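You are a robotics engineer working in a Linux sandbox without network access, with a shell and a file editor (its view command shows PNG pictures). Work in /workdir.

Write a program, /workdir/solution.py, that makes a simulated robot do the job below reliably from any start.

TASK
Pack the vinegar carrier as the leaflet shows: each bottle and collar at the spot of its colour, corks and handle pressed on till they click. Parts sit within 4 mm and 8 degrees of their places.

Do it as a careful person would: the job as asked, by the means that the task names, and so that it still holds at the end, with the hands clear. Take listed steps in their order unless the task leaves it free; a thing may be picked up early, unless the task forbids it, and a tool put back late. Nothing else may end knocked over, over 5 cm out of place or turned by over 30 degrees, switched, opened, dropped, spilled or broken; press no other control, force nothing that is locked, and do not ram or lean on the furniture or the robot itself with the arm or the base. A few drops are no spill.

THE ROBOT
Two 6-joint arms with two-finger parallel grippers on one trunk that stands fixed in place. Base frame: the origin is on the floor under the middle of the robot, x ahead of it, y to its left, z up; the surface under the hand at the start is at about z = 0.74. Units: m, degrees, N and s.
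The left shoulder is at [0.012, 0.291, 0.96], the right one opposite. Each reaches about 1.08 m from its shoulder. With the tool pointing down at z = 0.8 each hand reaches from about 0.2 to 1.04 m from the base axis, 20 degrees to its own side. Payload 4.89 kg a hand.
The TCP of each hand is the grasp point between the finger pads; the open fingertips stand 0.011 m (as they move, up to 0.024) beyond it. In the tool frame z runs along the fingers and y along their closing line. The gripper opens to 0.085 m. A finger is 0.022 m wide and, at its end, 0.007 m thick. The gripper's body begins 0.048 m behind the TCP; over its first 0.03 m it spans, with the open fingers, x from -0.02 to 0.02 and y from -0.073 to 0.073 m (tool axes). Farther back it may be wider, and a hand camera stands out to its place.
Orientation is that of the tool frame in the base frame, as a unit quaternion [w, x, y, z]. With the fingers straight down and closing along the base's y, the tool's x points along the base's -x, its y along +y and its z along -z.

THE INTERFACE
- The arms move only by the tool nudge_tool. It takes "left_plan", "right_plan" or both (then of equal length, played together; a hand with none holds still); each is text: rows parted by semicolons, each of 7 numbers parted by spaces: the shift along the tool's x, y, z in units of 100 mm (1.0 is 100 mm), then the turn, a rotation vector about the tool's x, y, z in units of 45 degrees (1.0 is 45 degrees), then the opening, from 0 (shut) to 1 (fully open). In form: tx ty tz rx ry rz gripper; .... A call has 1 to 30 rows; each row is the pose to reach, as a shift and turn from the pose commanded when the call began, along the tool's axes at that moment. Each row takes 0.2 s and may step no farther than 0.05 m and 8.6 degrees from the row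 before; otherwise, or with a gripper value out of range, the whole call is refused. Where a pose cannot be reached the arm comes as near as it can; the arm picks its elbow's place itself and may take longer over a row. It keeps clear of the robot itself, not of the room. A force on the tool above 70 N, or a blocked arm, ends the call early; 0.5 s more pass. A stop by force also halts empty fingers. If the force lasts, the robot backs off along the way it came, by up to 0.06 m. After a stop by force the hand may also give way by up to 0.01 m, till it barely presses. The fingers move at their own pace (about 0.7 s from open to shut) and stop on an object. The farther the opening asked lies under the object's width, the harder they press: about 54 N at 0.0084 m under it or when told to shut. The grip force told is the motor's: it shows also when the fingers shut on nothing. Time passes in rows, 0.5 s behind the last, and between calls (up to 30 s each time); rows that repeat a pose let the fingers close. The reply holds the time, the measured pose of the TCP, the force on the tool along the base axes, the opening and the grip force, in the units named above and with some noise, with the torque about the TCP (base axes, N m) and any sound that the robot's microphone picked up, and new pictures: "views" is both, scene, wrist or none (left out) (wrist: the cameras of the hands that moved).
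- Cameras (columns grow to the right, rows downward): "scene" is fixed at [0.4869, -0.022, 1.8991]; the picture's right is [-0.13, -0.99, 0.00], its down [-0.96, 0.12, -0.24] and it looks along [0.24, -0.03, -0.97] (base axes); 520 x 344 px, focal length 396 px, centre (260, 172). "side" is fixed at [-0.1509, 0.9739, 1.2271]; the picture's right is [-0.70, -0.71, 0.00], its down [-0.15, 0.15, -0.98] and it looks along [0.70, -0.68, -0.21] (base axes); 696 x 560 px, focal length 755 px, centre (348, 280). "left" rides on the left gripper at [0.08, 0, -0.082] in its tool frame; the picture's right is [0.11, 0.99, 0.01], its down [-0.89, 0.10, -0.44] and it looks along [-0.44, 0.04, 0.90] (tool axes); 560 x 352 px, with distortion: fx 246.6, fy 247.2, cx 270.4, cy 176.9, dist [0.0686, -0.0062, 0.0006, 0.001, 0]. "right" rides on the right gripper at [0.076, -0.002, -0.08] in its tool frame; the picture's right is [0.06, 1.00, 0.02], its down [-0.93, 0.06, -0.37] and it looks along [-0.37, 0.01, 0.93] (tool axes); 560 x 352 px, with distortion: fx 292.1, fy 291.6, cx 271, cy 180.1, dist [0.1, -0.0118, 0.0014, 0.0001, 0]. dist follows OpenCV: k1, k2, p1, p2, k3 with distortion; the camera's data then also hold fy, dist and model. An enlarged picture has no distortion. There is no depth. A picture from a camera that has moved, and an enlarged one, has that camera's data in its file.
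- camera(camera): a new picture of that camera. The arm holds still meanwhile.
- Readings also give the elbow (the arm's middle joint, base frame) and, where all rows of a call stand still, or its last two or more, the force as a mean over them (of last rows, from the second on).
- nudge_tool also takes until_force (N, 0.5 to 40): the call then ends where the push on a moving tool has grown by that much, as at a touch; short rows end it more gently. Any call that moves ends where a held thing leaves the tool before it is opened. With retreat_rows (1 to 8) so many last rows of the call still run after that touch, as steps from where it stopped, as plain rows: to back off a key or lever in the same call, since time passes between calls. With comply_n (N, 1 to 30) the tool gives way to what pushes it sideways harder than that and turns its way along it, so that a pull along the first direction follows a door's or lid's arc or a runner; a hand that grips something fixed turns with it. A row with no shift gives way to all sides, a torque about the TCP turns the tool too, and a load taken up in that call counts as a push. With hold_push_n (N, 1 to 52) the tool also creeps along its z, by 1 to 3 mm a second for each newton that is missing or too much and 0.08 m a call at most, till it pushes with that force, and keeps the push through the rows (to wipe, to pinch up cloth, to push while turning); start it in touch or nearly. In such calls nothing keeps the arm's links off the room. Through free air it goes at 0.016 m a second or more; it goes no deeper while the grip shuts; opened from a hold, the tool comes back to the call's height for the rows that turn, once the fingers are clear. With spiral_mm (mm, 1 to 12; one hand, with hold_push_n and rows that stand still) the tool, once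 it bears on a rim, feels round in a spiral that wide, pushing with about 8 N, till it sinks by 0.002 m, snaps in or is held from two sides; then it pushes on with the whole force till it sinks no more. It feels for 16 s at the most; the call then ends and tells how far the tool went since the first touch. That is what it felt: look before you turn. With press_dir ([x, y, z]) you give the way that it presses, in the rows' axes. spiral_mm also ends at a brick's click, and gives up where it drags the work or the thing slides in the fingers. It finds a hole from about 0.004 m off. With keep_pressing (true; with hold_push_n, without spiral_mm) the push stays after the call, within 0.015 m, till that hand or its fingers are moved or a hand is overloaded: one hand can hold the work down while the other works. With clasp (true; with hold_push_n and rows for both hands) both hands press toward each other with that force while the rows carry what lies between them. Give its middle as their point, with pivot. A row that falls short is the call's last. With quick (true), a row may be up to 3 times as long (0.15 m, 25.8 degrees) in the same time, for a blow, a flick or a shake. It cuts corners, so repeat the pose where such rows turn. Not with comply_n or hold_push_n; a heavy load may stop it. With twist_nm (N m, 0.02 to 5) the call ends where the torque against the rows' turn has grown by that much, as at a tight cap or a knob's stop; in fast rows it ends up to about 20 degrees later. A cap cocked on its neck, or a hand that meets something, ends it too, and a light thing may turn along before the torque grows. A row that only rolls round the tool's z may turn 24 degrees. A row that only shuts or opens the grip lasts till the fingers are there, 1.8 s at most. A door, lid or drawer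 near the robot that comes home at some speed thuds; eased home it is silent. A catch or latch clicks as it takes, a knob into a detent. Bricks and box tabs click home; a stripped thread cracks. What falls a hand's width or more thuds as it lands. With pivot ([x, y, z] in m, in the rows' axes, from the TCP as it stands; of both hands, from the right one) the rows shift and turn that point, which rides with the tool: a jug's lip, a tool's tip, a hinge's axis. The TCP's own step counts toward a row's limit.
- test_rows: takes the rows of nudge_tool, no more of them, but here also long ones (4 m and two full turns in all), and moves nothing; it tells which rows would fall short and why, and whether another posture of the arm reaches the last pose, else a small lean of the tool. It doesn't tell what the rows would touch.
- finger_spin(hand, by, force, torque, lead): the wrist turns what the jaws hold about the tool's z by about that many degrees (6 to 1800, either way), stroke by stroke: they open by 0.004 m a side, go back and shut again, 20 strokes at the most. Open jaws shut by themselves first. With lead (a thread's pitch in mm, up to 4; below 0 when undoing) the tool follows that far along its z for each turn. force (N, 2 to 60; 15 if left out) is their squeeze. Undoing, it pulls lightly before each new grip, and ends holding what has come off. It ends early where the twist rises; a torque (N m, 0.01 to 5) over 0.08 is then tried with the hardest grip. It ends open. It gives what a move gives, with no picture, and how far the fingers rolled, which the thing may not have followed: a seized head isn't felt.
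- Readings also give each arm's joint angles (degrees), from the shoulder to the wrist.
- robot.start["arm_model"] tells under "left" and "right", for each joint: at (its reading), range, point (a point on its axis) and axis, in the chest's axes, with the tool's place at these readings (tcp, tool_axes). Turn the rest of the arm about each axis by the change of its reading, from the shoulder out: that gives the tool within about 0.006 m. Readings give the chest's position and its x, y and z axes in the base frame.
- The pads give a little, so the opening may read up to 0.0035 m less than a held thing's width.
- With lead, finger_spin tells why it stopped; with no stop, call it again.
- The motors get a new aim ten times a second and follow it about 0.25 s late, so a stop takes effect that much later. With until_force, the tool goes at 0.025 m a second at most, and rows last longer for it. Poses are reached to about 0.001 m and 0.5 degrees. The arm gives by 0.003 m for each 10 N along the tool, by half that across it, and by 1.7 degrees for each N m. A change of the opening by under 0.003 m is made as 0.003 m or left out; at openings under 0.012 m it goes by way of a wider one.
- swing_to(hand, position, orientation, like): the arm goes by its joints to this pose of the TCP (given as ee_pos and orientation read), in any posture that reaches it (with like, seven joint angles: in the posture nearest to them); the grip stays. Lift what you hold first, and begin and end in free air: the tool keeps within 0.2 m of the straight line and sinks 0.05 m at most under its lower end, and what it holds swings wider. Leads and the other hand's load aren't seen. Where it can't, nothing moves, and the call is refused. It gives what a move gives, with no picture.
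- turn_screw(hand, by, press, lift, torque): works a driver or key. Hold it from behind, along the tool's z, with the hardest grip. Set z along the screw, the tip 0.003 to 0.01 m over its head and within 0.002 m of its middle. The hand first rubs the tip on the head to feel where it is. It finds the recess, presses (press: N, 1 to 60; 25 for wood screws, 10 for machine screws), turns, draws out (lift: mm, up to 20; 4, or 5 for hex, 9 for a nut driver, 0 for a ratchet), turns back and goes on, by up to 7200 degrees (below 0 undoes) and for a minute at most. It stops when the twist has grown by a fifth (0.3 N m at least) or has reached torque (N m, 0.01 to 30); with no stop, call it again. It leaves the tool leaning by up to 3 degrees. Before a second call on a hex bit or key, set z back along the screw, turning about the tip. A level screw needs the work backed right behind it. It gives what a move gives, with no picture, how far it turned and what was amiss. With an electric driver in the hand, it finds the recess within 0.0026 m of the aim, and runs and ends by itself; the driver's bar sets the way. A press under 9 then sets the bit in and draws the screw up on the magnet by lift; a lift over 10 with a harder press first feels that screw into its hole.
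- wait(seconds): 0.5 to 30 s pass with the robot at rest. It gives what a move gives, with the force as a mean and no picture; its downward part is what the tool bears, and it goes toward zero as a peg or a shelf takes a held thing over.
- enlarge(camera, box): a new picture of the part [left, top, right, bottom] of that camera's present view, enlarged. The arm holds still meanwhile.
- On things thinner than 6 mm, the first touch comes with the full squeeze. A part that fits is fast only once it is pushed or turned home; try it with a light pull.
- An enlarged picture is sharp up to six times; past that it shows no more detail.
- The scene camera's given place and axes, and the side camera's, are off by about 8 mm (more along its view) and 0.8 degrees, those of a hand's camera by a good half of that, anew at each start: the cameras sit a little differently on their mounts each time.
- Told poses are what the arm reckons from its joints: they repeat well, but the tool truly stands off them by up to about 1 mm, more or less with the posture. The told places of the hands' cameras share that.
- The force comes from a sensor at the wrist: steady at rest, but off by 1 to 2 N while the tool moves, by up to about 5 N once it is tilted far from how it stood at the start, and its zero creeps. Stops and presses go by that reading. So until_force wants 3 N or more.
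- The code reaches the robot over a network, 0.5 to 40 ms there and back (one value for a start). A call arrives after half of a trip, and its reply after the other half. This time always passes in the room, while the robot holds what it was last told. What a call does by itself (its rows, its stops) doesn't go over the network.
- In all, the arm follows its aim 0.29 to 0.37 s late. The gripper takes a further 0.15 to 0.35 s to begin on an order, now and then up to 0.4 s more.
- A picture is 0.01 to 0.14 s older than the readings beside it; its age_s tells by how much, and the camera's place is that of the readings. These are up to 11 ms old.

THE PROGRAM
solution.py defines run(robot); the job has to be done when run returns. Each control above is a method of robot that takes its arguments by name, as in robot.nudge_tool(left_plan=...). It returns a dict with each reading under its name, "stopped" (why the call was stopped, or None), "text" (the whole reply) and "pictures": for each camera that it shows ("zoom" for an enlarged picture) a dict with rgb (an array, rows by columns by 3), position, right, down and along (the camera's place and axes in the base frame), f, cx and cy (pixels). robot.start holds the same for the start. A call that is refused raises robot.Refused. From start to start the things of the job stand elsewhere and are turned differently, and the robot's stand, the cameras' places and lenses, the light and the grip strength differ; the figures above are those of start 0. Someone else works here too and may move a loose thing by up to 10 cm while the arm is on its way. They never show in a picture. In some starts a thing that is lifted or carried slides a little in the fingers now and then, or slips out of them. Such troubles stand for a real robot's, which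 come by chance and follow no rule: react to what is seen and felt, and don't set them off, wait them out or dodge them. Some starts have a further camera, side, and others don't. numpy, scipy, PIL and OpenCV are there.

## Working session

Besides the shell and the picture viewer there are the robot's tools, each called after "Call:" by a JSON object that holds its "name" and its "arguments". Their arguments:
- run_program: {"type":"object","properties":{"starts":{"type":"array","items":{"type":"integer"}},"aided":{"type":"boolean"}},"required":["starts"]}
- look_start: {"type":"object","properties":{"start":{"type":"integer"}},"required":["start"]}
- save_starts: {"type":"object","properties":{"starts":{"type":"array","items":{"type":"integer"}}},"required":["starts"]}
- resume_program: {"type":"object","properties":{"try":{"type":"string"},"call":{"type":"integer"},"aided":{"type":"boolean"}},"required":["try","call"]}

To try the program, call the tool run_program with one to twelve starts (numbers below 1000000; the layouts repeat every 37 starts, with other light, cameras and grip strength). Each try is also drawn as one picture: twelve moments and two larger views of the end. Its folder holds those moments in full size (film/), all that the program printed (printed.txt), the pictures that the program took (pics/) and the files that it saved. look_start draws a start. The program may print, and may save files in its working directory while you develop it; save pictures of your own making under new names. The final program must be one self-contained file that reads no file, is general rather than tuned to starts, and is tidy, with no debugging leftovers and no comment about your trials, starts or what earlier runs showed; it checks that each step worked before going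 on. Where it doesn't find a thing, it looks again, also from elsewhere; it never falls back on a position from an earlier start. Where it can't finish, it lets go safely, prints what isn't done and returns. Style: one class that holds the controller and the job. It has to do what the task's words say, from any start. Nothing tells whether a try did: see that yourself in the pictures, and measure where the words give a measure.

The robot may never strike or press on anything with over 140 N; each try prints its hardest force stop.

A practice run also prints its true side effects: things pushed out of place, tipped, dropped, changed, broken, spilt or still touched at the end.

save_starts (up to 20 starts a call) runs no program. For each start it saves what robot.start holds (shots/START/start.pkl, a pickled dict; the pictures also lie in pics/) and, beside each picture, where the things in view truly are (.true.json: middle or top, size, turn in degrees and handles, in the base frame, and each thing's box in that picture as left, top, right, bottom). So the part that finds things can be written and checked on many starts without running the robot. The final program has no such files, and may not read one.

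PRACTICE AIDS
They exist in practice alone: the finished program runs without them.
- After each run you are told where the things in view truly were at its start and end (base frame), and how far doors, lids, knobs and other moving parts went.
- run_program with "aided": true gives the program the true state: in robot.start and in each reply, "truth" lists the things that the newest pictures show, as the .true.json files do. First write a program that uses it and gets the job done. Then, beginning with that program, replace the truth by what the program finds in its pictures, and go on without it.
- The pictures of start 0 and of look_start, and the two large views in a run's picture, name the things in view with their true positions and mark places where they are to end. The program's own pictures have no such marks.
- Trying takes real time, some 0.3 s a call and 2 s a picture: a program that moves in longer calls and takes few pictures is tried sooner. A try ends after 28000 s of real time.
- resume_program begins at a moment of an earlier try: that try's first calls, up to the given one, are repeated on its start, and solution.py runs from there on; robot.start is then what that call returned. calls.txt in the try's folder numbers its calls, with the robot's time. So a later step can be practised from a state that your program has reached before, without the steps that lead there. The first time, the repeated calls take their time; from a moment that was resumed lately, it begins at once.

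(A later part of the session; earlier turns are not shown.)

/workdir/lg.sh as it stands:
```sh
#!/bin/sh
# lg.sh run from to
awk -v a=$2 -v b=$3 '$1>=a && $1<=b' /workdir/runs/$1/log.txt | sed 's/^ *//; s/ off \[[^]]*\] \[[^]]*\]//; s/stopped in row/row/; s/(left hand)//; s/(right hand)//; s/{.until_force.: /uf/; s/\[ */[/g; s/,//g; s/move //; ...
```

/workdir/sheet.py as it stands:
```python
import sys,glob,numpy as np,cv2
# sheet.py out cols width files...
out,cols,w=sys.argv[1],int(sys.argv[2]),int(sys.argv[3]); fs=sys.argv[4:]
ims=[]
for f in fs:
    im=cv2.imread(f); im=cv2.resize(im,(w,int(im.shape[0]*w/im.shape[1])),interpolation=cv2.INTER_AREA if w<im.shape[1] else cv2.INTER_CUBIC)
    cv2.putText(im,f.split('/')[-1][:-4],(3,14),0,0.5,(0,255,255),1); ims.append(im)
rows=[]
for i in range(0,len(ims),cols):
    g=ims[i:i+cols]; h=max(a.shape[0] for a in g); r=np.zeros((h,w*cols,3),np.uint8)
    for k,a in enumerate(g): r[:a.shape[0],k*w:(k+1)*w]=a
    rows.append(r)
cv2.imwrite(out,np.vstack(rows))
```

Call:
{"name": "run_program", "arguments": {"starts": [75,76,77,78,79,80,81,82,83,84,85,93], "aided": true}}

```text
start 75: the program ran to its end; ended at 551 s after 418 calls; force stops 0; side effects: none; picture: runs/023_start75/film.png
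truly, at the start (base frame, m): bottle carrier middle [0.79, 0.048, 0.855], turned -78.0 degrees; raspberry vinegar bottle middle [0.931, 0.26, 0.831], turned 73.0 degrees; red neck collar middle [0.804, -0.13, 0.754], turned -116.0 degrees; tarragon vinegar bottle middle [0.755, 0.22, 0.831], turned -89.0 degrees; green neck collar middle [0.765, -0.437, 0.754], turned -1.0 degrees; honey vinegar bottle middle [0.888, 0.052, 0.831], turned 17.0 degrees; yellow neck collar middle [0.82, -0.192, 0.754], turned -146.0 degrees; cork stopper middle [0.985, -0.011, 0.76], turned 114.0 degrees; cork stopper middle [0.708, 0.137, 0.76], turned 177.0 degrees; cork stopper middle [0.717, -0.135, 0.76], turned -126.0 degrees; oak handle middle [0.917, -0.18, 0.754], turned -81.0 degrees
truly, at the end (base frame, m): bottle carrier middle [0.61, 0.034, 0.855], turned -78.0 degrees; raspberry vinegar bottle middle [0.599, 0.095, 0.838], turned -76.0 degrees; red neck collar middle [0.599, 0.095, 0.893], turned -29.0 degrees; tarragon vinegar bottle middle [0.61, 0.034, 0.838], turned -77.0 degrees; green neck collar middle [0.61, 0.034, 0.893], turned 114.0 degrees; honey vinegar bottle middle [0.622, -0.026, 0.838], turned -78.0 degrees; yellow neck collar middle [0.622, -0.025, 0.893], turned -45.0 degrees; cork stopper middle [0.622, -0.026, 0.921], turned -148.0 degrees; cork stopper middle [0.599, 0.095, 0.921], turned 128.0 degrees; cork stopper middle [0.61, 0.034, 0.921], turned -9.0 degrees; oak handle middle [0.61, 0.034, 0.955], turned 102.0 degrees
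The carrier is packed.
off 2.1/2 0.8/1 1.0/0 2.0 0.7 0.8 1.9 0.1 0.6 0.2
calls 418 clock 551.4 cpu 26 carrier bottle

start 76: the program ran to its end; ended at 354 s after 280 calls; force stops 0; side effects: none; picture: runs/023_start76/film.png
truly, at the start (base frame, m): bottle carrier middle [0.689, 0.092, 0.856], turned -99.0 degrees; raspberry vinegar bottle middle [0.592, 0.341, 0.832], turned -102.0 degrees; red neck collar middle [0.625, -0.306, 0.755], turned 7.0 degrees; tarragon vinegar bottle middle [0.737, 0.269, 0.832], turned 120.0 degrees; green neck collar middle [0.62, -0.241, 0.755], turned -23.0 degrees; honey vinegar bottle middle [0.521, 0.17, 0.832], turned -89.0 degrees; yellow neck collar middle [0.704, -0.108, 0.755], turned -82.0 degrees; cork stopper middle [0.459, -0.32, 0.761], turned -7.0 degrees; cork stopper middle [0.612, -0.38, 0.761], turned -146.0 degrees; cork stopper middle [0.67, -0.229, 0.761], turned 143.0 degrees; oak handle middle [0.767, -0.213, 0.755], turned -87.0 degrees
truly, at the end (base frame, m): bottle carrier middle [0.674, 0.076, 0.856], turned -99.0 degrees; raspberry vinegar bottle middle [0.683, 0.137, 0.839], turned -103.0 degrees; red neck collar middle [0.683, 0.137, 0.894], turned 133.0 degrees; tarragon vinegar bottle middle [0.675, 0.076, 0.839], turned -98.0 degrees; green neck collar middle [0.62, -0.241, 0.755], turned -23.0 degrees; honey vinegar bottle middle [0.664, 0.016, 0.839], turned -98.0 degrees; yellow neck collar middle [0.664, 0.016, 0.894], turned 12.0 degrees; cork stopper middle [0.459, -0.32, 0.761], turned -7.0 degrees; cork stopper middle [0.612, -0.38, 0.761], turned -146.0 degrees; cork stopper middle [0.67, -0.229, 0.761], turned 143.0 degrees; oak handle middle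 [0.767, -0.213, 0.755], turned -87.0 degrees
Setback: no grip reaches the green collar
Setback: no grip reaches the green collar
Setback: no grip reaches the green collar
Setback: no grip reaches the green collar
Setback: no grip reaches the green collar
Setback: no grip reaches the green collar
Setback: no grip reaches the green collar
Setback: no grip reaches the green collar
Setback: no grip reaches the green collar
Setback: no grip reaches the green collar
Setback: no grip reaches the green collar
Setback: no grip reaches the green collar
Not done: green collar, cork, cork, cork, handle.
off 1.2/-4 1.3/1 0.9/1 1.3 350.6 1.0 399.5 345.1 293.3 364.2
calls 280 clock 354.0 cpu 31 carrier collar collar collar collar collar collar collar collar collar collar collar collar

start 77: the program ran to its end; ended at 579 s after 449 calls; force stops 0; side effects: none; picture: runs/023_start77/film.png
truly, at the start (base frame, m): bottle carrier middle [0.57, 0.102, 0.861], turned 22.0 degrees; raspberry vinegar bottle middle [0.617, 0.21, 0.835], turned 108.0 degrees; red neck collar middle [0.721, -0.181, 0.753], turned 23.0 degrees; tarragon vinegar bottle middle [0.691, 0.456, 0.835], turned -41.0 degrees; green neck collar middle [0.728, -0.106, 0.753], turned 10.0 degrees; honey vinegar bottle middle [0.774, 0.161, 0.835], turned -32.0 degrees; yellow neck collar middle [0.616, -0.34, 0.753], turned -177.0 degrees; cork stopper middle [0.672, -0.094, 0.759], turned -129.0 degrees; cork stopper middle [0.522, -0.218, 0.759], turned -178.0 degrees; cork stopper middle [0.677, -0.021, 0.759], turned 160.0 degrees; oak handle middle [0.817, -0.123, 0.753], turned -107.0 degrees
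truly, at the end (base frame, m): bottle carrier middle [0.571, 0.102, 0.861], turned 22.0 degrees; raspberry vinegar bottle middle [0.511, 0.076, 0.844], turned 21.0 degrees; red neck collar middle [0.511, 0.076, 0.903], turned 32.0 degrees; tarragon vinegar bottle middle [0.572, 0.103, 0.844], turned 24.0 degrees; green neck collar middle [0.572, 0.103, 0.903], turned 17.0 degrees; honey vinegar bottle middle [0.634, 0.127, 0.844], turned 22.0 degrees; yellow neck collar middle [0.633, 0.127, 0.903], turned -154.0 degrees; cork stopper middle [0.634, 0.127, 0.933], turned -107.0 degrees; cork stopper middle [0.572, 0.103, 0.933], turned -170.0 degrees; cork stopper middle [0.511, 0.076, 0.933], turned 152.0 degrees; oak handle middle [0.571, 0.102, 0.97], turned -158.0 degrees
Setback: stopped in row 5 (left hand): the held thing left the tool; the commanded pose is now the m
Setback: stopped in row 5 (left hand): the held thing left the tool; the commanded pose is now the m
Setback: stopped in row 5 (left hand): the held thing left the tool; the commanded pose is now the m
The carrier is packed.
off 1.2/-1 1.5/2 2.3/0 1.1 1.4 1.3 1.2 1.5 2.3 0.8
calls 449 clock 579.4 cpu 36

start 78: the program ran to its end; ended at 499 s after 364 calls; force stops 0; side effects: none; picture: runs/023_start78/film.png
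truly, at the start (base frame, m): bottle carrier middle [0.696, 0.085, 0.851], turned -74.0 degrees; raspberry vinegar bottle middle [0.804, 0.423, 0.827], turned 34.0 degrees; red neck collar middle [0.691, -0.23, 0.751], turned 141.0 degrees; tarragon vinegar bottle middle [0.784, 0.283, 0.827], turned -24.0 degrees; green neck collar middle [0.851, 0.045, 0.751], turned -60.0 degrees; honey vinegar bottle middle [0.631, 0.436, 0.827], turned 46.0 degrees; yellow neck collar middle [0.807, -0.278, 0.751], turned -145.0 degrees; cork stopper middle [0.783, -0.177, 0.757], turned 78.0 degrees; cork stopper middle [0.924, 0.171, 0.757], turned -24.0 degrees; cork stopper middle [0.613, 0.061, 0.757], turned 139.0 degrees; oak handle middle [0.885, -0.119, 0.751], turned -78.0 degrees
truly, at the end (base frame, m): bottle carrier middle [0.697, 0.085, 0.851], turned -74.0 degrees; raspberry vinegar bottle middle [0.68, 0.143, 0.835], turned -73.0 degrees; red neck collar middle [0.68, 0.142, 0.889], turned 156.0 degrees; tarragon vinegar bottle middle [0.697, 0.086, 0.835], turned -72.0 degrees; green neck collar middle [0.697, 0.086, 0.889], turned -120.0 degrees; honey vinegar bottle middle [0.713, 0.027, 0.835], turned -73.0 degrees; yellow neck collar middle [0.713, 0.026, 0.889], turned -39.0 degrees; cork stopper middle [0.68, 0.143, 0.916], turned 169.0 degrees; cork stopper middle [0.713, 0.027, 0.916], turned -99.0 degrees; cork stopper middle [0.697, 0.086, 0.916], turned 79.0 degrees; oak handle middle [0.697, 0.085, 0.95], turned 106.0 degrees
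The carrier is packed.
off 0.6/1 1.0/2 0.4/1 1.2 1.1 1.2 0.8 1.1 0.7 0.0
calls 364 clock 499.2 cpu 21

start 79: the program ran to its end; ended at 539 s after 400 calls; force stops 0; side effects: none; picture: runs/023_start79/film.png
truly, at the start (base frame, m): bottle carrier middle [0.637, 0.209, 0.858], turned 12.0 degrees; raspberry vinegar bottle middle [0.572, 0.372, 0.834], turned -172.0 degrees; red neck collar middle [0.64, 0.01, 0.758], turned -125.0 degrees; tarragon vinegar bottle middle [0.714, 0.431, 0.834], turned -15.0 degrees; green neck collar middle [0.697, -0.268, 0.758], turned 90.0 degrees; honey vinegar bottle middle [0.78, 0.304, 0.834], turned -180.0 degrees; yellow neck collar middle [0.625, -0.109, 0.758], turned -56.0 degrees; cork stopper middle [0.464, 0.009, 0.763], turned -29.0 degrees; cork stopper middle [0.544, 0.047, 0.763], turned -12.0 degrees; cork stopper middle [0.458, -0.17, 0.763], turned 115.0 degrees; oak handle middle [0.693, -0.047, 0.758], turned -83.0 degrees
truly, at the end (base frame, m): bottle carrier middle [0.592, 0.164, 0.858], turned 0.0 degrees; raspberry vinegar bottle middle [0.532, 0.165, 0.842], turned -2.0 degrees; red neck collar middle [0.532, 0.165, 0.896], turned -126.0 degrees; tarragon vinegar bottle middle [0.593, 0.163, 0.842], turned 3.0 degrees; green neck collar middle [0.593, 0.163, 0.896], turned 89.0 degrees; honey vinegar bottle middle [0.654, 0.164, 0.842], turned -2.0 degrees; yellow neck collar middle [0.655, 0.164, 0.896], turned -72.0 degrees; cork stopper middle [0.593, 0.163, 0.924], turned 2.0 degrees; cork stopper middle [0.532, 0.165, 0.924], turned 55.0 degrees; cork stopper middle [0.654, 0.164, 0.924], turned 100.0 degrees; oak handle middle [0.592, 0.164, 0.958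], turned -180.0 degrees
Setback: the cork has moved
The carrier is packed.
off 1.4/-2 1.4/3 1.3/-2 1.5 1.6 2.4 1.4 1.4 1.3 0.1
calls 400 clock 539.4 cpu 30 carrier bottle

start 80: the program ran to its end; ended at 469 s after 353 calls; force stops 0; side effects: none; picture: runs/023_start80/film.png
truly, at the start (base frame, m): bottle carrier middle [0.693, 0.07, 0.85], turned -88.0 degrees; raspberry vinegar bottle middle [0.777, 0.372, 0.824], turned -45.0 degrees; red neck collar middle [0.554, -0.078, 0.742], turned 128.0 degrees; tarragon vinegar bottle middle [0.724, 0.279, 0.824], turned -119.0 degrees; green neck collar middle [0.837, -0.18, 0.742], turned -94.0 degrees; honey vinegar bottle middle [0.537, 0.276, 0.824], turned 148.0 degrees; yellow neck collar middle [0.779, -0.117, 0.742], turned 177.0 degrees; cork stopper middle [0.596, 0.094, 0.749], turned 178.0 degrees; cork stopper middle [0.772, -0.187, 0.749], turned -2.0 degrees; cork stopper middle [0.644, -0.32, 0.749], turned -113.0 degrees; oak handle middle [0.812, 0.101, 0.742], turned 89.0 degrees; leaflet middle [1.014, -0.203, 0.868], turned -91.0 degrees
truly, at the end (base frame, m): bottle carrier middle [0.693, 0.07, 0.85], turned -88.0 degrees; raspberry vinegar bottle middle [0.691, 0.135, 0.833], turned -86.0 degrees; red neck collar middle [0.691, 0.135, 0.891], turned -164.0 degrees; tarragon vinegar bottle middle [0.694, 0.069, 0.833], turned -88.0 degrees; green neck collar middle [0.694, 0.069, 0.891], turned -10.0 degrees; honey vinegar bottle middle [0.696, 0.005, 0.833], turned -92.0 degrees; yellow neck collar middle [0.696, 0.005, 0.891], turned -126.0 degrees; cork stopper middle [0.694, 0.069, 0.921], turned 105.0 degrees; cork stopper middle [0.691,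 0.135, 0.921], turned 75.0 degrees; cork stopper middle [0.696, 0.005, 0.921], turned -22.0 degrees; oak handle middle [0.693, 0.07, 0.958], turned 92.0 degrees
The carrier is packed.
off 0.4/2 1.4/0 0.8/-4 0.5 1.5 0.8 0.5 1.5 0.8 1.3
calls 353 clock 468.6 cpu 20

start 81: the program ran to its end; ended at 503 s after 379 calls; force stops 0; side effects: none; picture: runs/023_start81/film.png
truly, at the start (base frame, m): bottle carrier middle [0.769, 0.103, 0.854], turned 79.0 degrees; raspberry vinegar bottle middle [0.871, 0.168, 0.828], turned -94.0 degrees; red neck collar middle [0.775, -0.176, 0.745], turned -134.0 degrees; tarragon vinegar bottle middle [0.584, 0.178, 0.828], turned 22.0 degrees; green neck collar middle [0.791, -0.325, 0.745], turned -54.0 degrees; honey vinegar bottle middle [0.664, 0.28, 0.828], turned -116.0 degrees; yellow neck collar middle [0.804, -0.064, 0.745], turned 62.0 degrees; cork stopper middle [0.676, -0.34, 0.752], turned -129.0 degrees; cork stopper middle [0.696, -0.269, 0.752], turned -11.0 degrees; cork stopper middle [0.662, -0.036, 0.752], turned -171.0 degrees; oak handle middle [0.854, -0.211, 0.745], turned -75.0 degrees
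truly, at the end (base frame, m): bottle carrier middle [0.648, 0.089, 0.854], turned 55.0 degrees; raspberry vinegar bottle middle [0.61, 0.035, 0.837], turned 57.0 degrees; red neck collar middle [0.611, 0.036, 0.896], turned -94.0 degrees; tarragon vinegar bottle middle [0.648, 0.088, 0.837], turned 61.0 degrees; green neck collar middle [0.648, 0.088, 0.896], turned 3.0 degrees; honey vinegar bottle middle [0.687, 0.144, 0.837], turned 53.0 degrees; yellow neck collar middle [0.688, 0.144, 0.896], turned 178.0 degrees; cork stopper middle [0.687, 0.144, 0.926], turned -28.0 degrees; cork stopper middle [0.648, 0.088, 0.926], turned 44.0 degrees; cork stopper middle [0.61, 0.035, 0.926], turned 136.0 degrees; oak handle middle [0.648, 0.089, 0.964], turned 55.0 degrees
The carrier is packed.
off 0.8/2 1.1/6 1.7/-2 1.4 T3 1.0 2.6 0.6 1.0 1.6 1.5
calls 379 clock 503.1 cpu 24 carrier

start 82: the program ran to its end; ended at 554 s after 404 calls; force stops 0; side effects: none; picture: runs/023_start82/film.png
truly, at the start (base frame, m): bottle carrier middle [0.737, 0.171, 0.851], turned -99.0 degrees; raspberry vinegar bottle middle [0.745, 0.436, 0.825], turned 63.0 degrees; red neck collar middle [0.793, -0.139, 0.742], turned 138.0 degrees; tarragon vinegar bottle middle [0.628, 0.319, 0.825], turned -168.0 degrees; green neck collar middle [0.83, 0.013, 0.742], turned 98.0 degrees; honey vinegar bottle middle [0.927, 0.29, 0.825], turned -68.0 degrees; yellow neck collar middle [0.762, -0.064, 0.742], turned 167.0 degrees; cork stopper middle [0.651, 0.181, 0.748], turned -73.0 degrees; cork stopper middle [0.623, 0.09, 0.748], turned -13.0 degrees; cork stopper middle [0.827, 0.239, 0.748], turned -12.0 degrees; oak handle middle [0.909, 0.059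, 0.742], turned -77.0 degrees
truly, at the end (base frame, m): bottle carrier middle [0.575, -0.1, 0.851], turned -87.0 degrees; raspberry vinegar bottle middle [0.571, -0.034, 0.833], turned -86.0 degrees; red neck collar middle [0.572, -0.034, 0.893], turned -143.0 degrees; tarragon vinegar bottle middle [0.576, -0.101, 0.833], turned -80.0 degrees; green neck collar middle [0.576, -0.101, 0.893], turned 24.0 degrees; honey vinegar bottle middle [0.578, -0.166, 0.833], turned -86.0 degrees; yellow neck collar middle [0.578, -0.167, 0.893], turned -113.0 degrees; cork stopper middle [0.576, -0.101, 0.923], turned -146.0 degrees; cork stopper middle [0.571, -0.034, 0.923], turned -55.0 degrees; cork stopper middle [0.578, -0.166, 0.923], turned -99.0 degrees; oak handle middle [0.575, -0.1, 0.961], turned -87.0 degrees
The carrier is packed.
off 0.5/1 1.5/7 0.8/1 0.8 1.4 1.2 0.3 1.4 0.8 1.0
calls 404 clock 554.0 cpu 22 carrier

start 83: the program ran to its end; ended at 580 s after 433 calls; force stops 0; side effects: none; picture: runs/023_start83/film.png
truly, at the start (base frame, m): bottle carrier middle [0.88, 0.01, 0.842], turned -118.0 degrees; raspberry vinegar bottle middle [0.993, 0.149, 0.819], turned -11.0 degrees; red neck collar middle [0.697, -0.343, 0.743], turned -79.0 degrees; tarragon vinegar bottle middle [0.752, 0.169, 0.819], turned 145.0 degrees; green neck collar middle [0.802, -0.287, 0.743], turned -45.0 degrees; honey vinegar bottle middle [0.854, 0.275, 0.819], turned 22.0 degrees; yellow neck collar middle [0.821, -0.169, 0.743], turned -176.0 degrees; cork stopper middle [0.76, -0.07, 0.749], turned 147.0 degrees; cork stopper middle [0.661, 0.096, 0.749], turned 21.0 degrees; cork stopper middle [0.601, -0.101, 0.749], turned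 5.0 degrees; oak handle middle [0.916, -0.329, 0.743], turned -59.0 degrees
truly, at the end (base frame, m): bottle carrier middle [0.715, -0.005, 0.842], turned -130.0 degrees; raspberry vinegar bottle middle [0.755, 0.04, 0.826], turned -123.0 degrees; red neck collar middle [0.755, 0.04, 0.88], turned -59.0 degrees; tarragon vinegar bottle middle [0.715, -0.006, 0.826], turned -132.0 degrees; green neck collar middle [0.716, -0.006, 0.88], turned 7.0 degrees; honey vinegar bottle middle [0.678, -0.052, 0.826], turned -128.0 degrees; yellow neck collar middle [0.678, -0.052, 0.881], turned -142.0 degrees; cork stopper middle [0.678, -0.052, 0.908], turned 49.0 degrees; cork stopper middle [0.715, -0.006, 0.908], turned 113.0 degrees; cork stopper middle [0.755, 0.04, 0.908], turned 26.0 degrees; oak handle middle [0.715, -0.005, 0.942], turned 50.0 degrees
Setback: the cork has moved
The carrier is packed.
off 1.8/7 1.0/-2 1.9/2 1.8 1.5 2.0 1.8 1.1 1.9 1.0
calls 433 clock 579.7 cpu 30 carrier bottle

start 84: the program ran to its end; ended at 613 s after 483 calls; force stops 0; side effects: none; picture: runs/023_start84/film.png
truly, at the start (base frame, m): bottle carrier middle [0.84, 0.03, 0.838], turned -40.0 degrees; raspberry vinegar bottle middle [0.952, 0.281, 0.814], turned 157.0 degrees; red neck collar middle [0.903, -0.095, 0.739], turned -110.0 degrees; tarragon vinegar bottle middle [0.898, 0.394, 0.814], turned 84.0 degrees; green neck collar middle [0.865, -0.253, 0.739], turned 69.0 degrees; honey vinegar bottle middle [0.744, 0.256, 0.814], turned -7.0 degrees; yellow neck collar middle [0.742, -0.176, 0.739], turned -107.0 degrees; cork stopper middle [0.928, -0.177, 0.745], turned 78.0 degrees; cork stopper middle [0.856, -0.155,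 0.745], turned -34.0 degrees; cork stopper middle [0.934, -0.253, 0.745], turned 180.0 degrees; oak handle middle [0.986, -0.134, 0.739], turned -95.0 degrees
truly, at the end (base frame, m): bottle carrier middle [0.719, 0.062, 0.838], turned -40.0 degrees; raspberry vinegar bottle middle [0.673, 0.101, 0.822], turned -41.0 degrees; red neck collar middle [0.673, 0.101, 0.876], turned -165.0 degrees; tarragon vinegar bottle middle [0.718, 0.062, 0.822], turned -41.0 degrees; green neck collar middle [0.718, 0.062, 0.876], turned 30.0 degrees; honey vinegar bottle middle [0.765, 0.024, 0.822], turned -38.0 degrees; yellow neck collar middle [0.765, 0.024, 0.876], turned -146.0 degrees; cork stopper middle [0.673, 0.101, 0.903], turned 39.0 degrees; cork stopper middle [0.718, 0.062, 0.903], turned -88.0 degrees; cork stopper middle [0.765, 0.024, 0.903], turned 125.0 degrees; oak handle middle [0.719, 0.062, 0.937], turned 140.0 degrees
Setback: the handle does not go to its place
The carrier is packed.
off 0.9/-1 1.0/-1 0.2/2 0.9 1.0 0.2 0.9 1.0 0.3 0.5
calls 483 clock 612.8 cpu 26 carrier

start 85: the program ran to its end; ended at 526 s after 412 calls; force stops 0; side effects: none; picture: runs/023_start85/film.png
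truly, at the start (base frame, m): bottle carrier middle [0.888, 0.035, 0.84], turned -23.0 degrees; raspberry vinegar bottle middle [0.891, 0.444, 0.817], turned -41.0 degrees; red neck collar middle [0.843, -0.169, 0.743], turned 130.0 degrees; tarragon vinegar bottle middle [0.858, 0.305, 0.817], turned 114.0 degrees; green neck collar middle [0.807, -0.301, 0.743], turned -159.0 degrees; honey vinegar bottle middle [0.715, 0.246, 0.817], turned 119.0 degrees; yellow neck collar middle [0.841, -0.088, 0.743], turned -54.0 degrees; cork stopper middle [0.971, -0.303, 0.749], turned -30.0 degrees; cork stopper middle [0.7, 0.064, 0.749], turned 63.0 degrees; cork stopper middle [0.66, -0.128, 0.749], turned -126.0 degrees; oak handle middle [0.926, -0.179, 0.743], turned 82.0 degrees
truly, at the end (base frame, m): bottle carrier middle [0.634, -0.009, 0.84], turned -23.0 degrees; raspberry vinegar bottle middle [0.58, 0.014, 0.824], turned -21.0 degrees; red neck collar middle [0.58, 0.014, 0.877], turned 133.0 degrees; tarragon vinegar bottle middle [0.635, -0.01, 0.824], turned -28.0 degrees; green neck collar middle [0.635, -0.011, 0.877], turned 178.0 degrees; honey vinegar bottle middle [0.689, -0.033, 0.824], turned -21.0 degrees; yellow neck collar middle [0.689, -0.033, 0.877], turned -92.0 degrees; cork stopper middle [0.635, -0.01, 0.904], turned -52.0 degrees; cork stopper middle [0.689, -0.033, 0.904], turned 111.0 degrees; cork stopper middle [0.58, 0.014, 0.904], turned -163.0 degrees; oak handle middle [0.634, -0.009, 0.937], turned -23.0 degrees
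Setback: the red collar has moved
The carrier is packed.
off 0.6/2 1.5/-5 1.8/2 0.4 2.2 1.7 0.5 1.5 1.8 0.9
calls 412 clock 526.2 cpu 26 carrier

start 93: the program ran to its end; ended at 547 s after 392 calls; force stops 0; side effects: none; picture: runs/023_start93/film.png
truly, at the start (base frame, m): bottle carrier middle [0.864, 0.082, 0.842], turned 11.0 degrees; raspberry vinegar bottle middle [0.94, 0.224, 0.819], turned -68.0 degrees; red neck collar middle [0.747, -0.094, 0.745], turned -69.0 degrees; tarragon vinegar bottle middle [0.66, 0.059, 0.819], turned 113.0 degrees; green neck collar middle [0.859, -0.357, 0.745], turned 74.0 degrees; honey vinegar bottle middle [0.934, 0.386, 0.819], turned 177.0 degrees; yellow neck collar middle [0.851, -0.247, 0.745], turned 106.0 degrees; cork stopper middle [0.649, -0.273, 0.751], turned -97.0 degrees; cork stopper middle [0.698, 0.003, 0.751], turned 3.0 degrees; cork stopper middle [0.718, -0.139, 0.751], turned -172.0 degrees; oak handle middle [0.949, -0.164, 0.745], turned -106.0 degrees
truly, at the end (base frame, m): bottle carrier middle [0.611, 0.203, 0.841], turned -39.0 degrees; raspberry vinegar bottle middle [0.567, 0.24, 0.826], turned -37.0 degrees; red neck collar middle [0.567, 0.24, 0.878], turned -153.0 degrees; tarragon vinegar bottle middle [0.613, 0.203, 0.826], turned -36.0 degrees; green neck collar middle [0.613, 0.203, 0.878], turned 31.0 degrees; honey vinegar bottle middle [0.657, 0.165, 0.826], turned -44.0 degrees; yellow neck collar middle [0.657, 0.165, 0.878], turned 65.0 degrees; cork stopper middle [0.657, 0.165, 0.905], turned -136.0 degrees; cork stopper middle [0.613, 0.203, 0.905], turned -6.0 degrees; cork stopper middle [0.567, 0.24, 0.905], turned 133.0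 degrees; oak handle middle [0.611, 0.203, 0.938], turned 140.0 degrees
The carrier is packed.
off 1.0/2 2.1/3 1.6/-5 0.9 2.0 T3 1.5 1.1 2.1 1.7 1.3
calls 392 clock 546.9 cpu 21 carrier
```

```bash
cd /workdir && grep -n "==\|!!\|\*\*" runs/023_start76/log.txt | head -16 | cut -c1-150; grep "measure" runs/023_start76/log.txt | grep -v "bottle\|carrier" | head -30 | cut -c1-170; echo; grep -n "==\|!!\|\*\*" runs/023_start77/log.txt | cut -c1-150; echo;  grep -n "!!\|\*\*" runs/023_start84/log.txt | cut -c1-150
```

```text
37: 43  63.8 == bring carrier
66: 75 115.0 == pack yellow bottle
93:102 152.5 == pack green bottle
124:135 196.0 == pack red bottle
149:160 227.6 == pack red collar
195:206 280.9 == pack green collar
199:210 284.0 == bring green collar
200:210 284.0 !! Setback: no grip reaches the green collar
201:210 284.0 == pack green collar
204:213 286.1 == bring green collar
205:213 286.1 !! Setback: no grip reaches the green collar
206:213 286.1 == pack green collar
209:216 288.0 == bring green collar
210:216 288.0 !! Setback: no grip reaches the green collar
211:216 288.0 == pack green collar
214:219 289.9 == bring green collar
  4   5.0 measure scene leaflet True sup 1.00/1.00 sh 1.00 [ 858.4 -195.5  740. ] d [16.4 11.7] 
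  8   5.0 measure scene handle True sup 0.99/0.98 sh 1.00 [ 757.3 -228.2  740. ] d [-2.9  1.6] err [ -9.7 -15.2  -7.1] tilt 0 yaw 0.8
  9   5.0 measure scene rack True sup 0.87/0.80 sh 1.00 [ 581.8 -208.8  740. ] d [2.7 7. ] 
 10   5.0 measure scene red collar True sup 0.94/0.90 sh 1.00 [ 617.7 -323.4  740. ] d [-3.3  3.4] err [ -7.3 -17.4  -7.1] tilt 0
 11   5.0 measure scene green collar True sup 0.90/0.84 sh 1.00 [ 612.4 -256.6  740. ] d [-0.7  1.1] err [ -7.6 -15.6  -7.1] tilt 0
 12   5.0 measure scene yellow collar True sup 0.92/0.89 sh 1.00 [ 697.7 -122.1  740. ] d [ 2.4 -3. ] err [ -6.3 -14.1  -7.1] tilt 0
 13   5.0 measure scene cork True sup 0.75/0.64 sh 1.00 [ 661.7 -246.3  740. ] d [-1.2  0.1] err [ -8.3 -17.3  -7.2] tilt 0
 14   5.0 measure scene cork True sup 0.78/0.72 sh 1.00 [ 603.3 -400.2  740. ] d [-1.9  0.6] err [ -8.7 -20.2  -7.2] tilt 0
 15   5.0 measure scene cork True sup 0.74/0.68 sh 1.00 [ 448.7 -341.7  740. ] d [ 0.2 -0.1] err [-10.3 -21.7  -7.2] tilt 0
163 233.7 measure right red collar True sup 0.97/0.94 sh 1.00 [ 625.3 -306.1  746.9] d [-1.5  6.5] err [ 0.3 -0.1 -0.2] tilt 0
165 233.7 measure right handle True sup 0.96/0.95 sh 0.76 [ 766.8 -212.7  746.9] d [-3.3  3.6] err [-0.2  0.3 -0.2] tilt 0 yaw 0.3
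166 233.7 measure right rack True sup 0.97/0.95 sh 1.00 [ 587.9 -198.8  746.9] d [-1.2  3.5] 
167 233.7 measure right green collar True sup 0.95/0.93 sh 0.87 [ 620.5 -240.6  746.9] d [-1.3  5.5] err [ 0.5  0.4 -0.2] tilt 0
168 233.7 measure right cork True sup 0.88/0.88 sh 1.00 [ 670.3 -228.5  746.9] d [-1.6  5.5] err [ 0.3  0.5 -0.3] tilt 0
169 233.7 measure right cork True sup 0.83/0.78 sh 1.00 [ 613.2 -379.8  746.9] d [-1.3  8.6] err [ 1.2  0.2 -0.3] tilt 0
170 233.7 measure right cork True sup 0.98/0.96 sh 0.71 [ 459.1 -320.3  746.9] d [1.  8.8] err [ 0.1 -0.3 -0.3] tilt 0
173 238.7 measure right red collar True sup 1.00/1.00 sh 1.00 [ 625.3 -306.1  746.9] d [-0. -0.] err [ 0.3 -0.1 -0.2] tilt 0
206 280.9 measure right red collar True sup 0.99/0.97 sh 0.73 [683.6 137.1 886.5] d [-0.  -0.1] err [0.6 0.1 0.3] tilt 0
208 284.0 measure right green collar True sup 0.93/0.90 sh 0.86 [ 620.4 -240.4  746.9] d [-0.1  0.2] err [ 0.4  0.6 -0.2] tilt 0
210 284.0 measure right yellow collar True sup 0.95/0.93 sh 0.79 [ 704.5 -107.8  746.9] d [-1.7  2.9] err [ 0.5  0.2 -0.2] tilt 0
212 286.1 measure right green collar True sup 0.93/0.90 sh 0.86 [ 620.4 -240.4  746.9] d [ 0. -0.] err [ 0.4  0.6 -0.2] tilt 0
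215 288.0 measure right green collar True sup 0.93/0.90 sh 0.88 [ 620.7 -240.2  746.9] d [0.3 0.2] err [ 0.7  0.8 -0.2] tilt 0
218 289.9 measure right green collar True sup 0.93/0.90 sh 0.88 [ 620.6 -240.2  746.9] d [-0.1  0.1] err [ 0.6  0.8 -0.2] tilt 0
221 291.9 measure right green collar True sup 0.93/0.90 sh 0.88 [ 620.6 -240.2  746.9] d [0. 0.] err [ 0.6  0.8 -0.2] tilt 0
224 293.8 measure right green collar True sup 0.93/0.90 sh 0.88 [ 620.6 -240.2  746.9] d [-0.  0.] err [ 0.6  0.8 -0.2] tilt 0
227 297.3 measure right yellow collar True sup 0.98/0.96 sh 1.00 [ 704.8 -107.5  746.9] d [0.2 0.3] err [ 0.8  0.5 -0.2] tilt 0
231 301.4 measure right yellow collar True sup 1.00/1.00 sh 1.00 [ 705.1 -108.   746.9] d [ 0.3 -0.5] err [ 1.1  0.  -0.2] tilt 0
260 338.8 measure right yellow collar True sup 0.91/0.84 sh 0.57 [664.6  16.7 886.5] d [ 0.  -0.3] err [0.6 0.7 0.3] tilt 0
262 341.2 measure right green collar True sup 0.94/0.92 sh 0.88 [ 620.6 -240.4  746.9] d [-0.  -0.2] err [ 0.6  0.6 -0.2] tilt 0
265 343.1 measure right green collar True sup 0.93/0.90 sh 0.88 [ 620.8 -240.5  746.9] d [ 0.1 -0.1] err [ 0.8  0.5 -0.2] tilt 0

47: 53  84.3 == pack red bottle
85: 94 137.5 == pack yellow bottle
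104:115 161.1 !! Setback: stopped in row 5 (left hand): the held thing left the tool; the commanded pose is now the measured one
107:117 164.4 == pack yellow bottle
122:133 189.4 !! Setback: stopped in row 5 (left hand): the held thing left the tool; the commanded pose is now the measured one
125:135 192.7 == pack yellow bottle
169:182 253.9 == pack green bottle
182:195 268.1 !! Setback: stopped in row 5 (left hand): the held thing left the tool; the commanded pose is now the measured one
185:197 271.2 == pack green bottle
214:227 319.9 == pack red collar
252:265 367.8 == pack green collar
281:294 400.4 == pack yellow collar
309:325 432.6 == pack cork
339:355 465.8 == pack cork
370:386 501.6 == pack cork
401:417 536.9 == pack handle
432:448 579.4 !! The carrier is packed.
433:449 579.4 !! calls 449 clock 579.4 cpu 36

428:442 550.2 !! Setback: the handle does not go to its place
469:482 612.8 !! The carrier is packed.
470:483 612.8 !! calls 483 clock 612.8 cpu 26 carrier
```

```bash
cd /workdir && ./lg.sh 023_start77 106 136 | cut -c1-175; ./lg.sh 023_start77 190 201 | cut -c1-175; echo; ./lg.sh 023_start84 372 443 | cut -c1-150 | head -48; python3 sheet.py v/a.jpg 2 700 runs/023_start76/m208_green_collar.jpg runs/023_start76/m166_rack.jpg
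```

```text
106 M left green collar True sup 0.98/0.98 sh 1.00 [728. -106.2 744.5] d [-0.9 5.4] err [0. -0.2 -0. ] tilt 0
107 label yellow bottle True 1
108 l 20 [773.1 161.9 1044.7] F [0.7 -0.5 0.3] op 42.8/42.5 g 0.2 
109 l 2 [773.9 162.1 976. ] F [0.5 -0.4 0.5] op 42.8/42.5 g 0.1 
110 M left yellow bottle True sup 0.93/0.90 sh 1.00 [773.9 161.5 744.5] d [0.1 -0.3] err [-0.1 0.5 0.7] tilt 0
111 l 2 [774. 161.7 957.7] F [0.7 -0.3 0.6] op 42.8/42.5 g 0.2 
112 l 9 [774. 161.6 923. ] F [-0.2 -0.1 0.3] op 42.8/42.5 g 0.1 uf6} 
113 l 3 [774. 161.5 923.1] F [0.1 -1.5 0.7] op 26.5/0.0 g 86.8 
114 took yellow bottle sup 0.87/0.81 sh 0.96 [-0.3 -0.2 87.4] d [-0.5 -0. 0.1] raw [0. 0. 0.] 0.0 err [0.2 -0.6 0.7] tilt 0
115 l 15 [754.3 116.7 971.4] F [0.1 -0.3 -0.2] op 0.0/0.0 g 61.4 row 5 : the held thing left the tool 
115 !! Setback: row 5 : the held thing left the tool; the commanded pose is now the measured one
116 l 3 [754.1 116.6 971.2] F [0.3 0.1 -0.5] op 0.0/0.0 g 61.9 
117 l 3 [754.1 116.5 971.1] F [0.3 0.3 -0.3] op 42.0/42.5 g 0.0 
117 == pack yellow bottle
118 l 2 [754.1 116.6 1044.1] F [-0.1 -0.2 -0.3] op 42.5/42.5 g 0.1 
119 l 15 [320.2 499. 1120.1] F [0.8 -0.6 0.3] op 42.5/42.5 g 0.1 
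121 M scene yellow bottle True sup 0.91/0.90 sh 1.00 [778.7 149. 744.5] d [1. -12.] err [6.7 -14. 0.7] tilt 0
122 l 13 [720.3 183.2 1043.9] F [0.3 0.2 -0.4] op 42.5/42.5 g 0.0 
123 M left yellow bottle True sup 0.90/0.87 sh 1.00 [772.4 163.1 744.5] d [-4.5 0.2] err [0.4 0.1 0.7] tilt 0
125 label yellow bottle True -5
126 l 21 [772.6 163.1 1044.6] F [0.3 0.3 -0.2] op 42.0/42.5 g 0.0 
127 l 2 [772.7 163.7 975.3] F [0.6 -0.4 0.2] op 42.5/42.5 g 0.1 
128 M left yellow bottle True sup 0.89/0.86 sh 1.00 [772.1 163.3 744.5] d [-0.3 0.3] err [0.1 0.3 0.7] tilt 0
129 l 2 [771.8 163.2 957. ] F [0.2 0.1 0.9] op 42.5/42.5 g 0.0 
130 l 9 [772. 163.5 923. ] F [0.3 -0.3 0.7] op 42.5/42.5 g 0.1 uf6} 
131 l 3 [771.9 163.5 923. ] F [0.2 -1.0 0.3] op 26.5/0.0 g 86.6 
132 took yellow bottle sup 0.86/0.83 sh 0.97 [-0.1 0.4 87.3] d [-0.6 0.3 -0. ] raw [0. 0. 0.] -0.0 err [0.1 0.6 0.7] tilt 0
133 l 20 [752.8 105.4 970.6] F [0.5 0.2 0.3] op 0.0/0.0 g 69.3 row 5 : the held thing left the tool 
133 !! Setback: row 5 : the held thing left the tool; the commanded pose is now the measured one
134 l 3 [752.7 105.2 970.4] F [0.6 0.3 0.4] op 0.0/0.0 g 68.4 
135 l 3 [752.7 105.2 970.4] F [0.5 0.7 0.4] op 42.5/42.5 g 0.1 
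135 == pack yellow bottle
136 l 2 [752.7 105.3 1044.7] F [0.1 -0.5 -0.3] op 42.8/42.5 g 0.1 
190 M left green bottle True sup 0.97/0.96 sh 1.00 [691.6 455.9 744.5] d [0.3 -0.4] err [0.6 -0.1 0.7] tilt 0
191 l 2 [691.7 456. 956.2] F [0.2 -0.8 0.5] op 42.8/42.5 g 0.1 
192 l 9 [692. 456. 922.6] F [0.5 -0.6 0.6] op 42.8/42.5 g 0.1 uf6} 
193 l 3 [691.9 456. 922.6] F [0.1 -0.9 0.7] op 26.5/0.0 g 86.6 
194 took green bottle sup 0.93/0.93 sh 0.96 [-0.2 -0.5 86.9] d [-0.1 -0.4 -0. ] raw [0. 0. 0.] 0.0 err [-0.6 -0.2 0.7] tilt 0
195 l 24 [662.2 406.1 970.3] F [0.5 0.2 0.0] op 0.0/0.0 g 67.9 row 5 : the held thing left the tool 
195 !! Setback: row 5 : the held thing left the tool; the commanded pose is now the measured one
196 l 3 [662.1 406. 970.2] F [0.3 0.3 0.1] op 0.0/0.0 g 68.0 
197 l 3 [662.1 406. 970.2] F [0.7 0.1 0.5] op 42.8/42.5 g 0.0 
197 == pack green bottle
198 l 2 [661.8 405.8 1044.9] F [0.4 -0.2 -0.2] op 42.8/42.5 g 0.1 
199 l 10 [319.5 499.2 1120.5] F [0.7 -0.5 -0.1] op 42.8/42.5 g 0.1 
201 M scene green bottle True sup 0.92/0.89 sh 1.00 [699.8 450.2 744.5] d [-2. -17.2] err [5.8 -6.8 0.7] tilt 0

372 r 3 [765.4 23.6 924.8] F [-0.3 -0.3 0.4] op 44.9/45.0 g 0.1 
373 r 3 [764.4 23.7 1030.4] F [-0.5 -0.2 -0.2] op 44.9/45.0 g 0.0 
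374 r 1 [764.5 23.8 1030.2] F [-0.4 0.1 -0.1] op 44.9/45.0 g 0.2 
375 M right cork True sup 0.99/0.98 sh 1.00 [765.2 24.1 890.1] d [-0.2 -0.2] err [0.2 0.1 0.6] tilt 0
375 == pack handle
376 r 8 [919.4 -154.2 1031. ] F [-1.1 0.3 0.1] op 38.9/39.2 g 0.0 
377 M right handle True sup 1.00/1.00 sh 1.00 [985.2 -133.8 731.7] d [1. 0.2] err [-0.8 0.2 0.4] tilt 0 yaw 0.1
379 r 13 [982.3 -167. 1031.3] F [-1.7 -0.8 0.5] op 38.9/39.2 g 0.1 
380 r 6 [982. -167.4 797.2] F [-1.1 -1.1 1.3] op 38.9/39.2 g 0.0 
381 M right handle True sup 0.97/0.92 sh 0.86 [985.5 -133.9 731.7] d [0.3 -0.1] err [-0.5 0.1 0.4] tilt 0 yaw 0.2
382 r 2 [981.6 -167.4 778.6] F [-1.0 -1.2 0.8] op 38.9/39.2 g 0.0 
383 r 5 [982. -167.3 760. ] F [-1.5 -1.1 1.6] op 38.9/39.2 g 0.1 uf6} 
384 r 3 [982. -167.3 760.2] F [-1.0 -1.1 1.9] op 23.2/0.0 g 23.0 
385 took handle sup 0.93/0.90 sh 1.00 [-15.1 -0.1 39.5] d [-2.3 -0.1 2.3] raw [0. 0. 0.] -0.0 err [0.2 3.4 0.4] tilt 0 yaw 0.1
386 r 11 [872.7 -111.3 810.4] F [-1.4 -0.4 -1.6] op 23.2/0.0 g 23.0 
387 r 6 [873. -110.6 1032. ] F [-1.5 0.1 -1.3] op 23.2/0.0 g 22.9 
388 r 11 [611.5 25.9 1032.2] F [-0.5 0.8 -2.0] op 23.2/0.0 g 23.0 
389 grip handle sup 0.87/0.83 sh 1.00 [-15.1 -0.1 39.5] d [0. 0. 0.] raw [-0.1 0.3 -0.1] 0.0 err [2.7 -1.8 -0.6] tilt 0 yaw 0.2
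390 M right carrier True sup 0.75/0.49 sh 0.38 [719. 63.5 731.7] d [0.5 1.8] err [0. 1.5 0.4] tilt 0 yaw -0.4
391 r 5 [691.9 86.5 1031.8] F [-1.5 0.6 -2.1] op 23.2/0.0 g 23.1 
392 r 4 [691.1 86.7 977.3] F [-0.4 0.9 -0.8] op 23.2/0.0 g 23.3 
393 r 10 [691.5 86.7 973.1] F [-0.2 0.7 -0.3] op 23.2/0.0 g 22.2 uf4} row 8 : touch 
394 grip handle sup 0.88/0.83 sh 1.00 [-15.1 -0.1 39.5] d [0. 0. 0.] raw [0.4 0.3 -0.3] -0.1 err [2.4 -2.3 0.2] tilt 0 yaw -0.4
395 r 1 [691.4 86.6 980.6] F [-0.1 0.4 -2.2] op 23.2/0.0 g 23.3 
396 r 1 [691.8 85.4 977.3] F [-0.7 1.2 -1.2] op 23.2/0.0 g 22.4 
397 r 10 [692. 85.5 973.1] F [-0.3 0.7 -0.2] op 23.2/0.0 g 22.5 uf4} row 8 : touch 
398 grip handle sup 0.93/0.89 sh 1.00 [-15.1 -0.1 39.5] d [0. 0. 0.] raw [0.4 0.4 0. ] 0.2 err [2.9 -2.6 0.3] tilt 0 yaw 0.3
399 r 1 [692.2 85.6 980.7] F [-0.3 0.9 -2.3] op 23.2/0.0 g 22.2 
400 r 1 [691.9 87.5 977.1] F [-0.4 1.6 -1.9] op 23.2/0.0 g 22.7 
401 r 10 [692. 87.7 973. ] F [-0.4 0.7 -0.2] op 23.2/0.0 g 22.8 uf4} row 8 : touch 
402 grip handle sup 0.87/0.81 sh 1.00 [-15.1 -0.1 39.5] d [0. 0. 0.] raw [-0. 0.5 -0.1] 0.0 err [2.1 -2.2 0.2] tilt 0 yaw -0.3
403 r 1 [691.9 87.6 980.7] F [-0.8 1.2 -2.1] op 23.2/0.0 g 23.1 
404 r 1 [690.1 85. 977.7] F [0.1 1.2 -1.6] op 23.2/0.0 g 22.4 
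405 r 10 [690.1 85.2 973.2] F [0.0 1.2 -0.8] op 23.2/0.0 g 23.1 uf4} row 8 : touch 
406 grip handle sup 0.91/0.85 sh 1.00 [-15.1 -0.1 39.5] d [0. 0. 0.] raw [0.4 0.1 -0.1] 0.0 err [3.2 -1.7 0.4] tilt 0 yaw -0.3
407 r 1 [689.8 85. 979.9] F [-0.1 0.9 -2.4] op 23.2/0.0 g 22.7 
408 r 1 [689.6 87.3 977.8] F [-0.6 0.5 -1.9] op 23.2/0.0 g 23.0 
409 r 10 [690. 87.3 973. ] F [-0.7 0.7 -0.4] op 23.2/0.0 g 22.7 uf4} row 7 : touch 
410 grip handle sup 0.92/0.86 sh 1.00 [-15.1 -0.1 39.5] d [0. 0. 0.] raw [0.4 0.5 -0. ] 0.0 err [2.1 -2.6 0.2] tilt 0 yaw -0.3
411 r 1 [689.3 87.6 980.8] F [-0.9 1.2 -2.5] op 23.2/0.0 g 22.5 
412 r 1 [692.8 86.3 977.5] F [-0.6 1.4 -2.0] op 23.2/0.0 g 22.9 
413 r 10 [693.1 86.4 973. ] F [-0.9 0.6 -0.2] op 23.2/0.0 g 22.7 uf4} row 8 : touch 
414 grip handle sup 0.83/0.75 sh 1.00 [-15.1 -0.1 39.5] d [0. 0. 0.] raw [0.2 0.2 -0.1] 0.1 err [2.8 -1.8 0.2] tilt 1 yaw 0.2
415 r 1 [693.1 86.3 980.9] F [-0.7 0.9 -2.2] op 23.2/0.0 g 22.8 
416 r 1 [690.8 83.7 977.4] F [0.2 1.3 -1.7] op 23.2/0.0 g 23.0 
417 r 10 [691.4 83.4 972. ] F [0.0 0.4 -0.2] op 23.2/0.0 g 22.9 uf4} row 8 : touch 
418 grip handle sup 0.89/0.88 sh 1.00 [-15.1 -0.1 39.5] d [0. 0. 0.] raw [0.6 0.3 0.1] 0.3 err [2.5 -1.7 -0.5] tilt 1 yaw -0.4
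419 r 1 [690.4 83.7 980.8] F [-0.2 1.2 -2.4] op 23.2/0.0 g 22.6 
```

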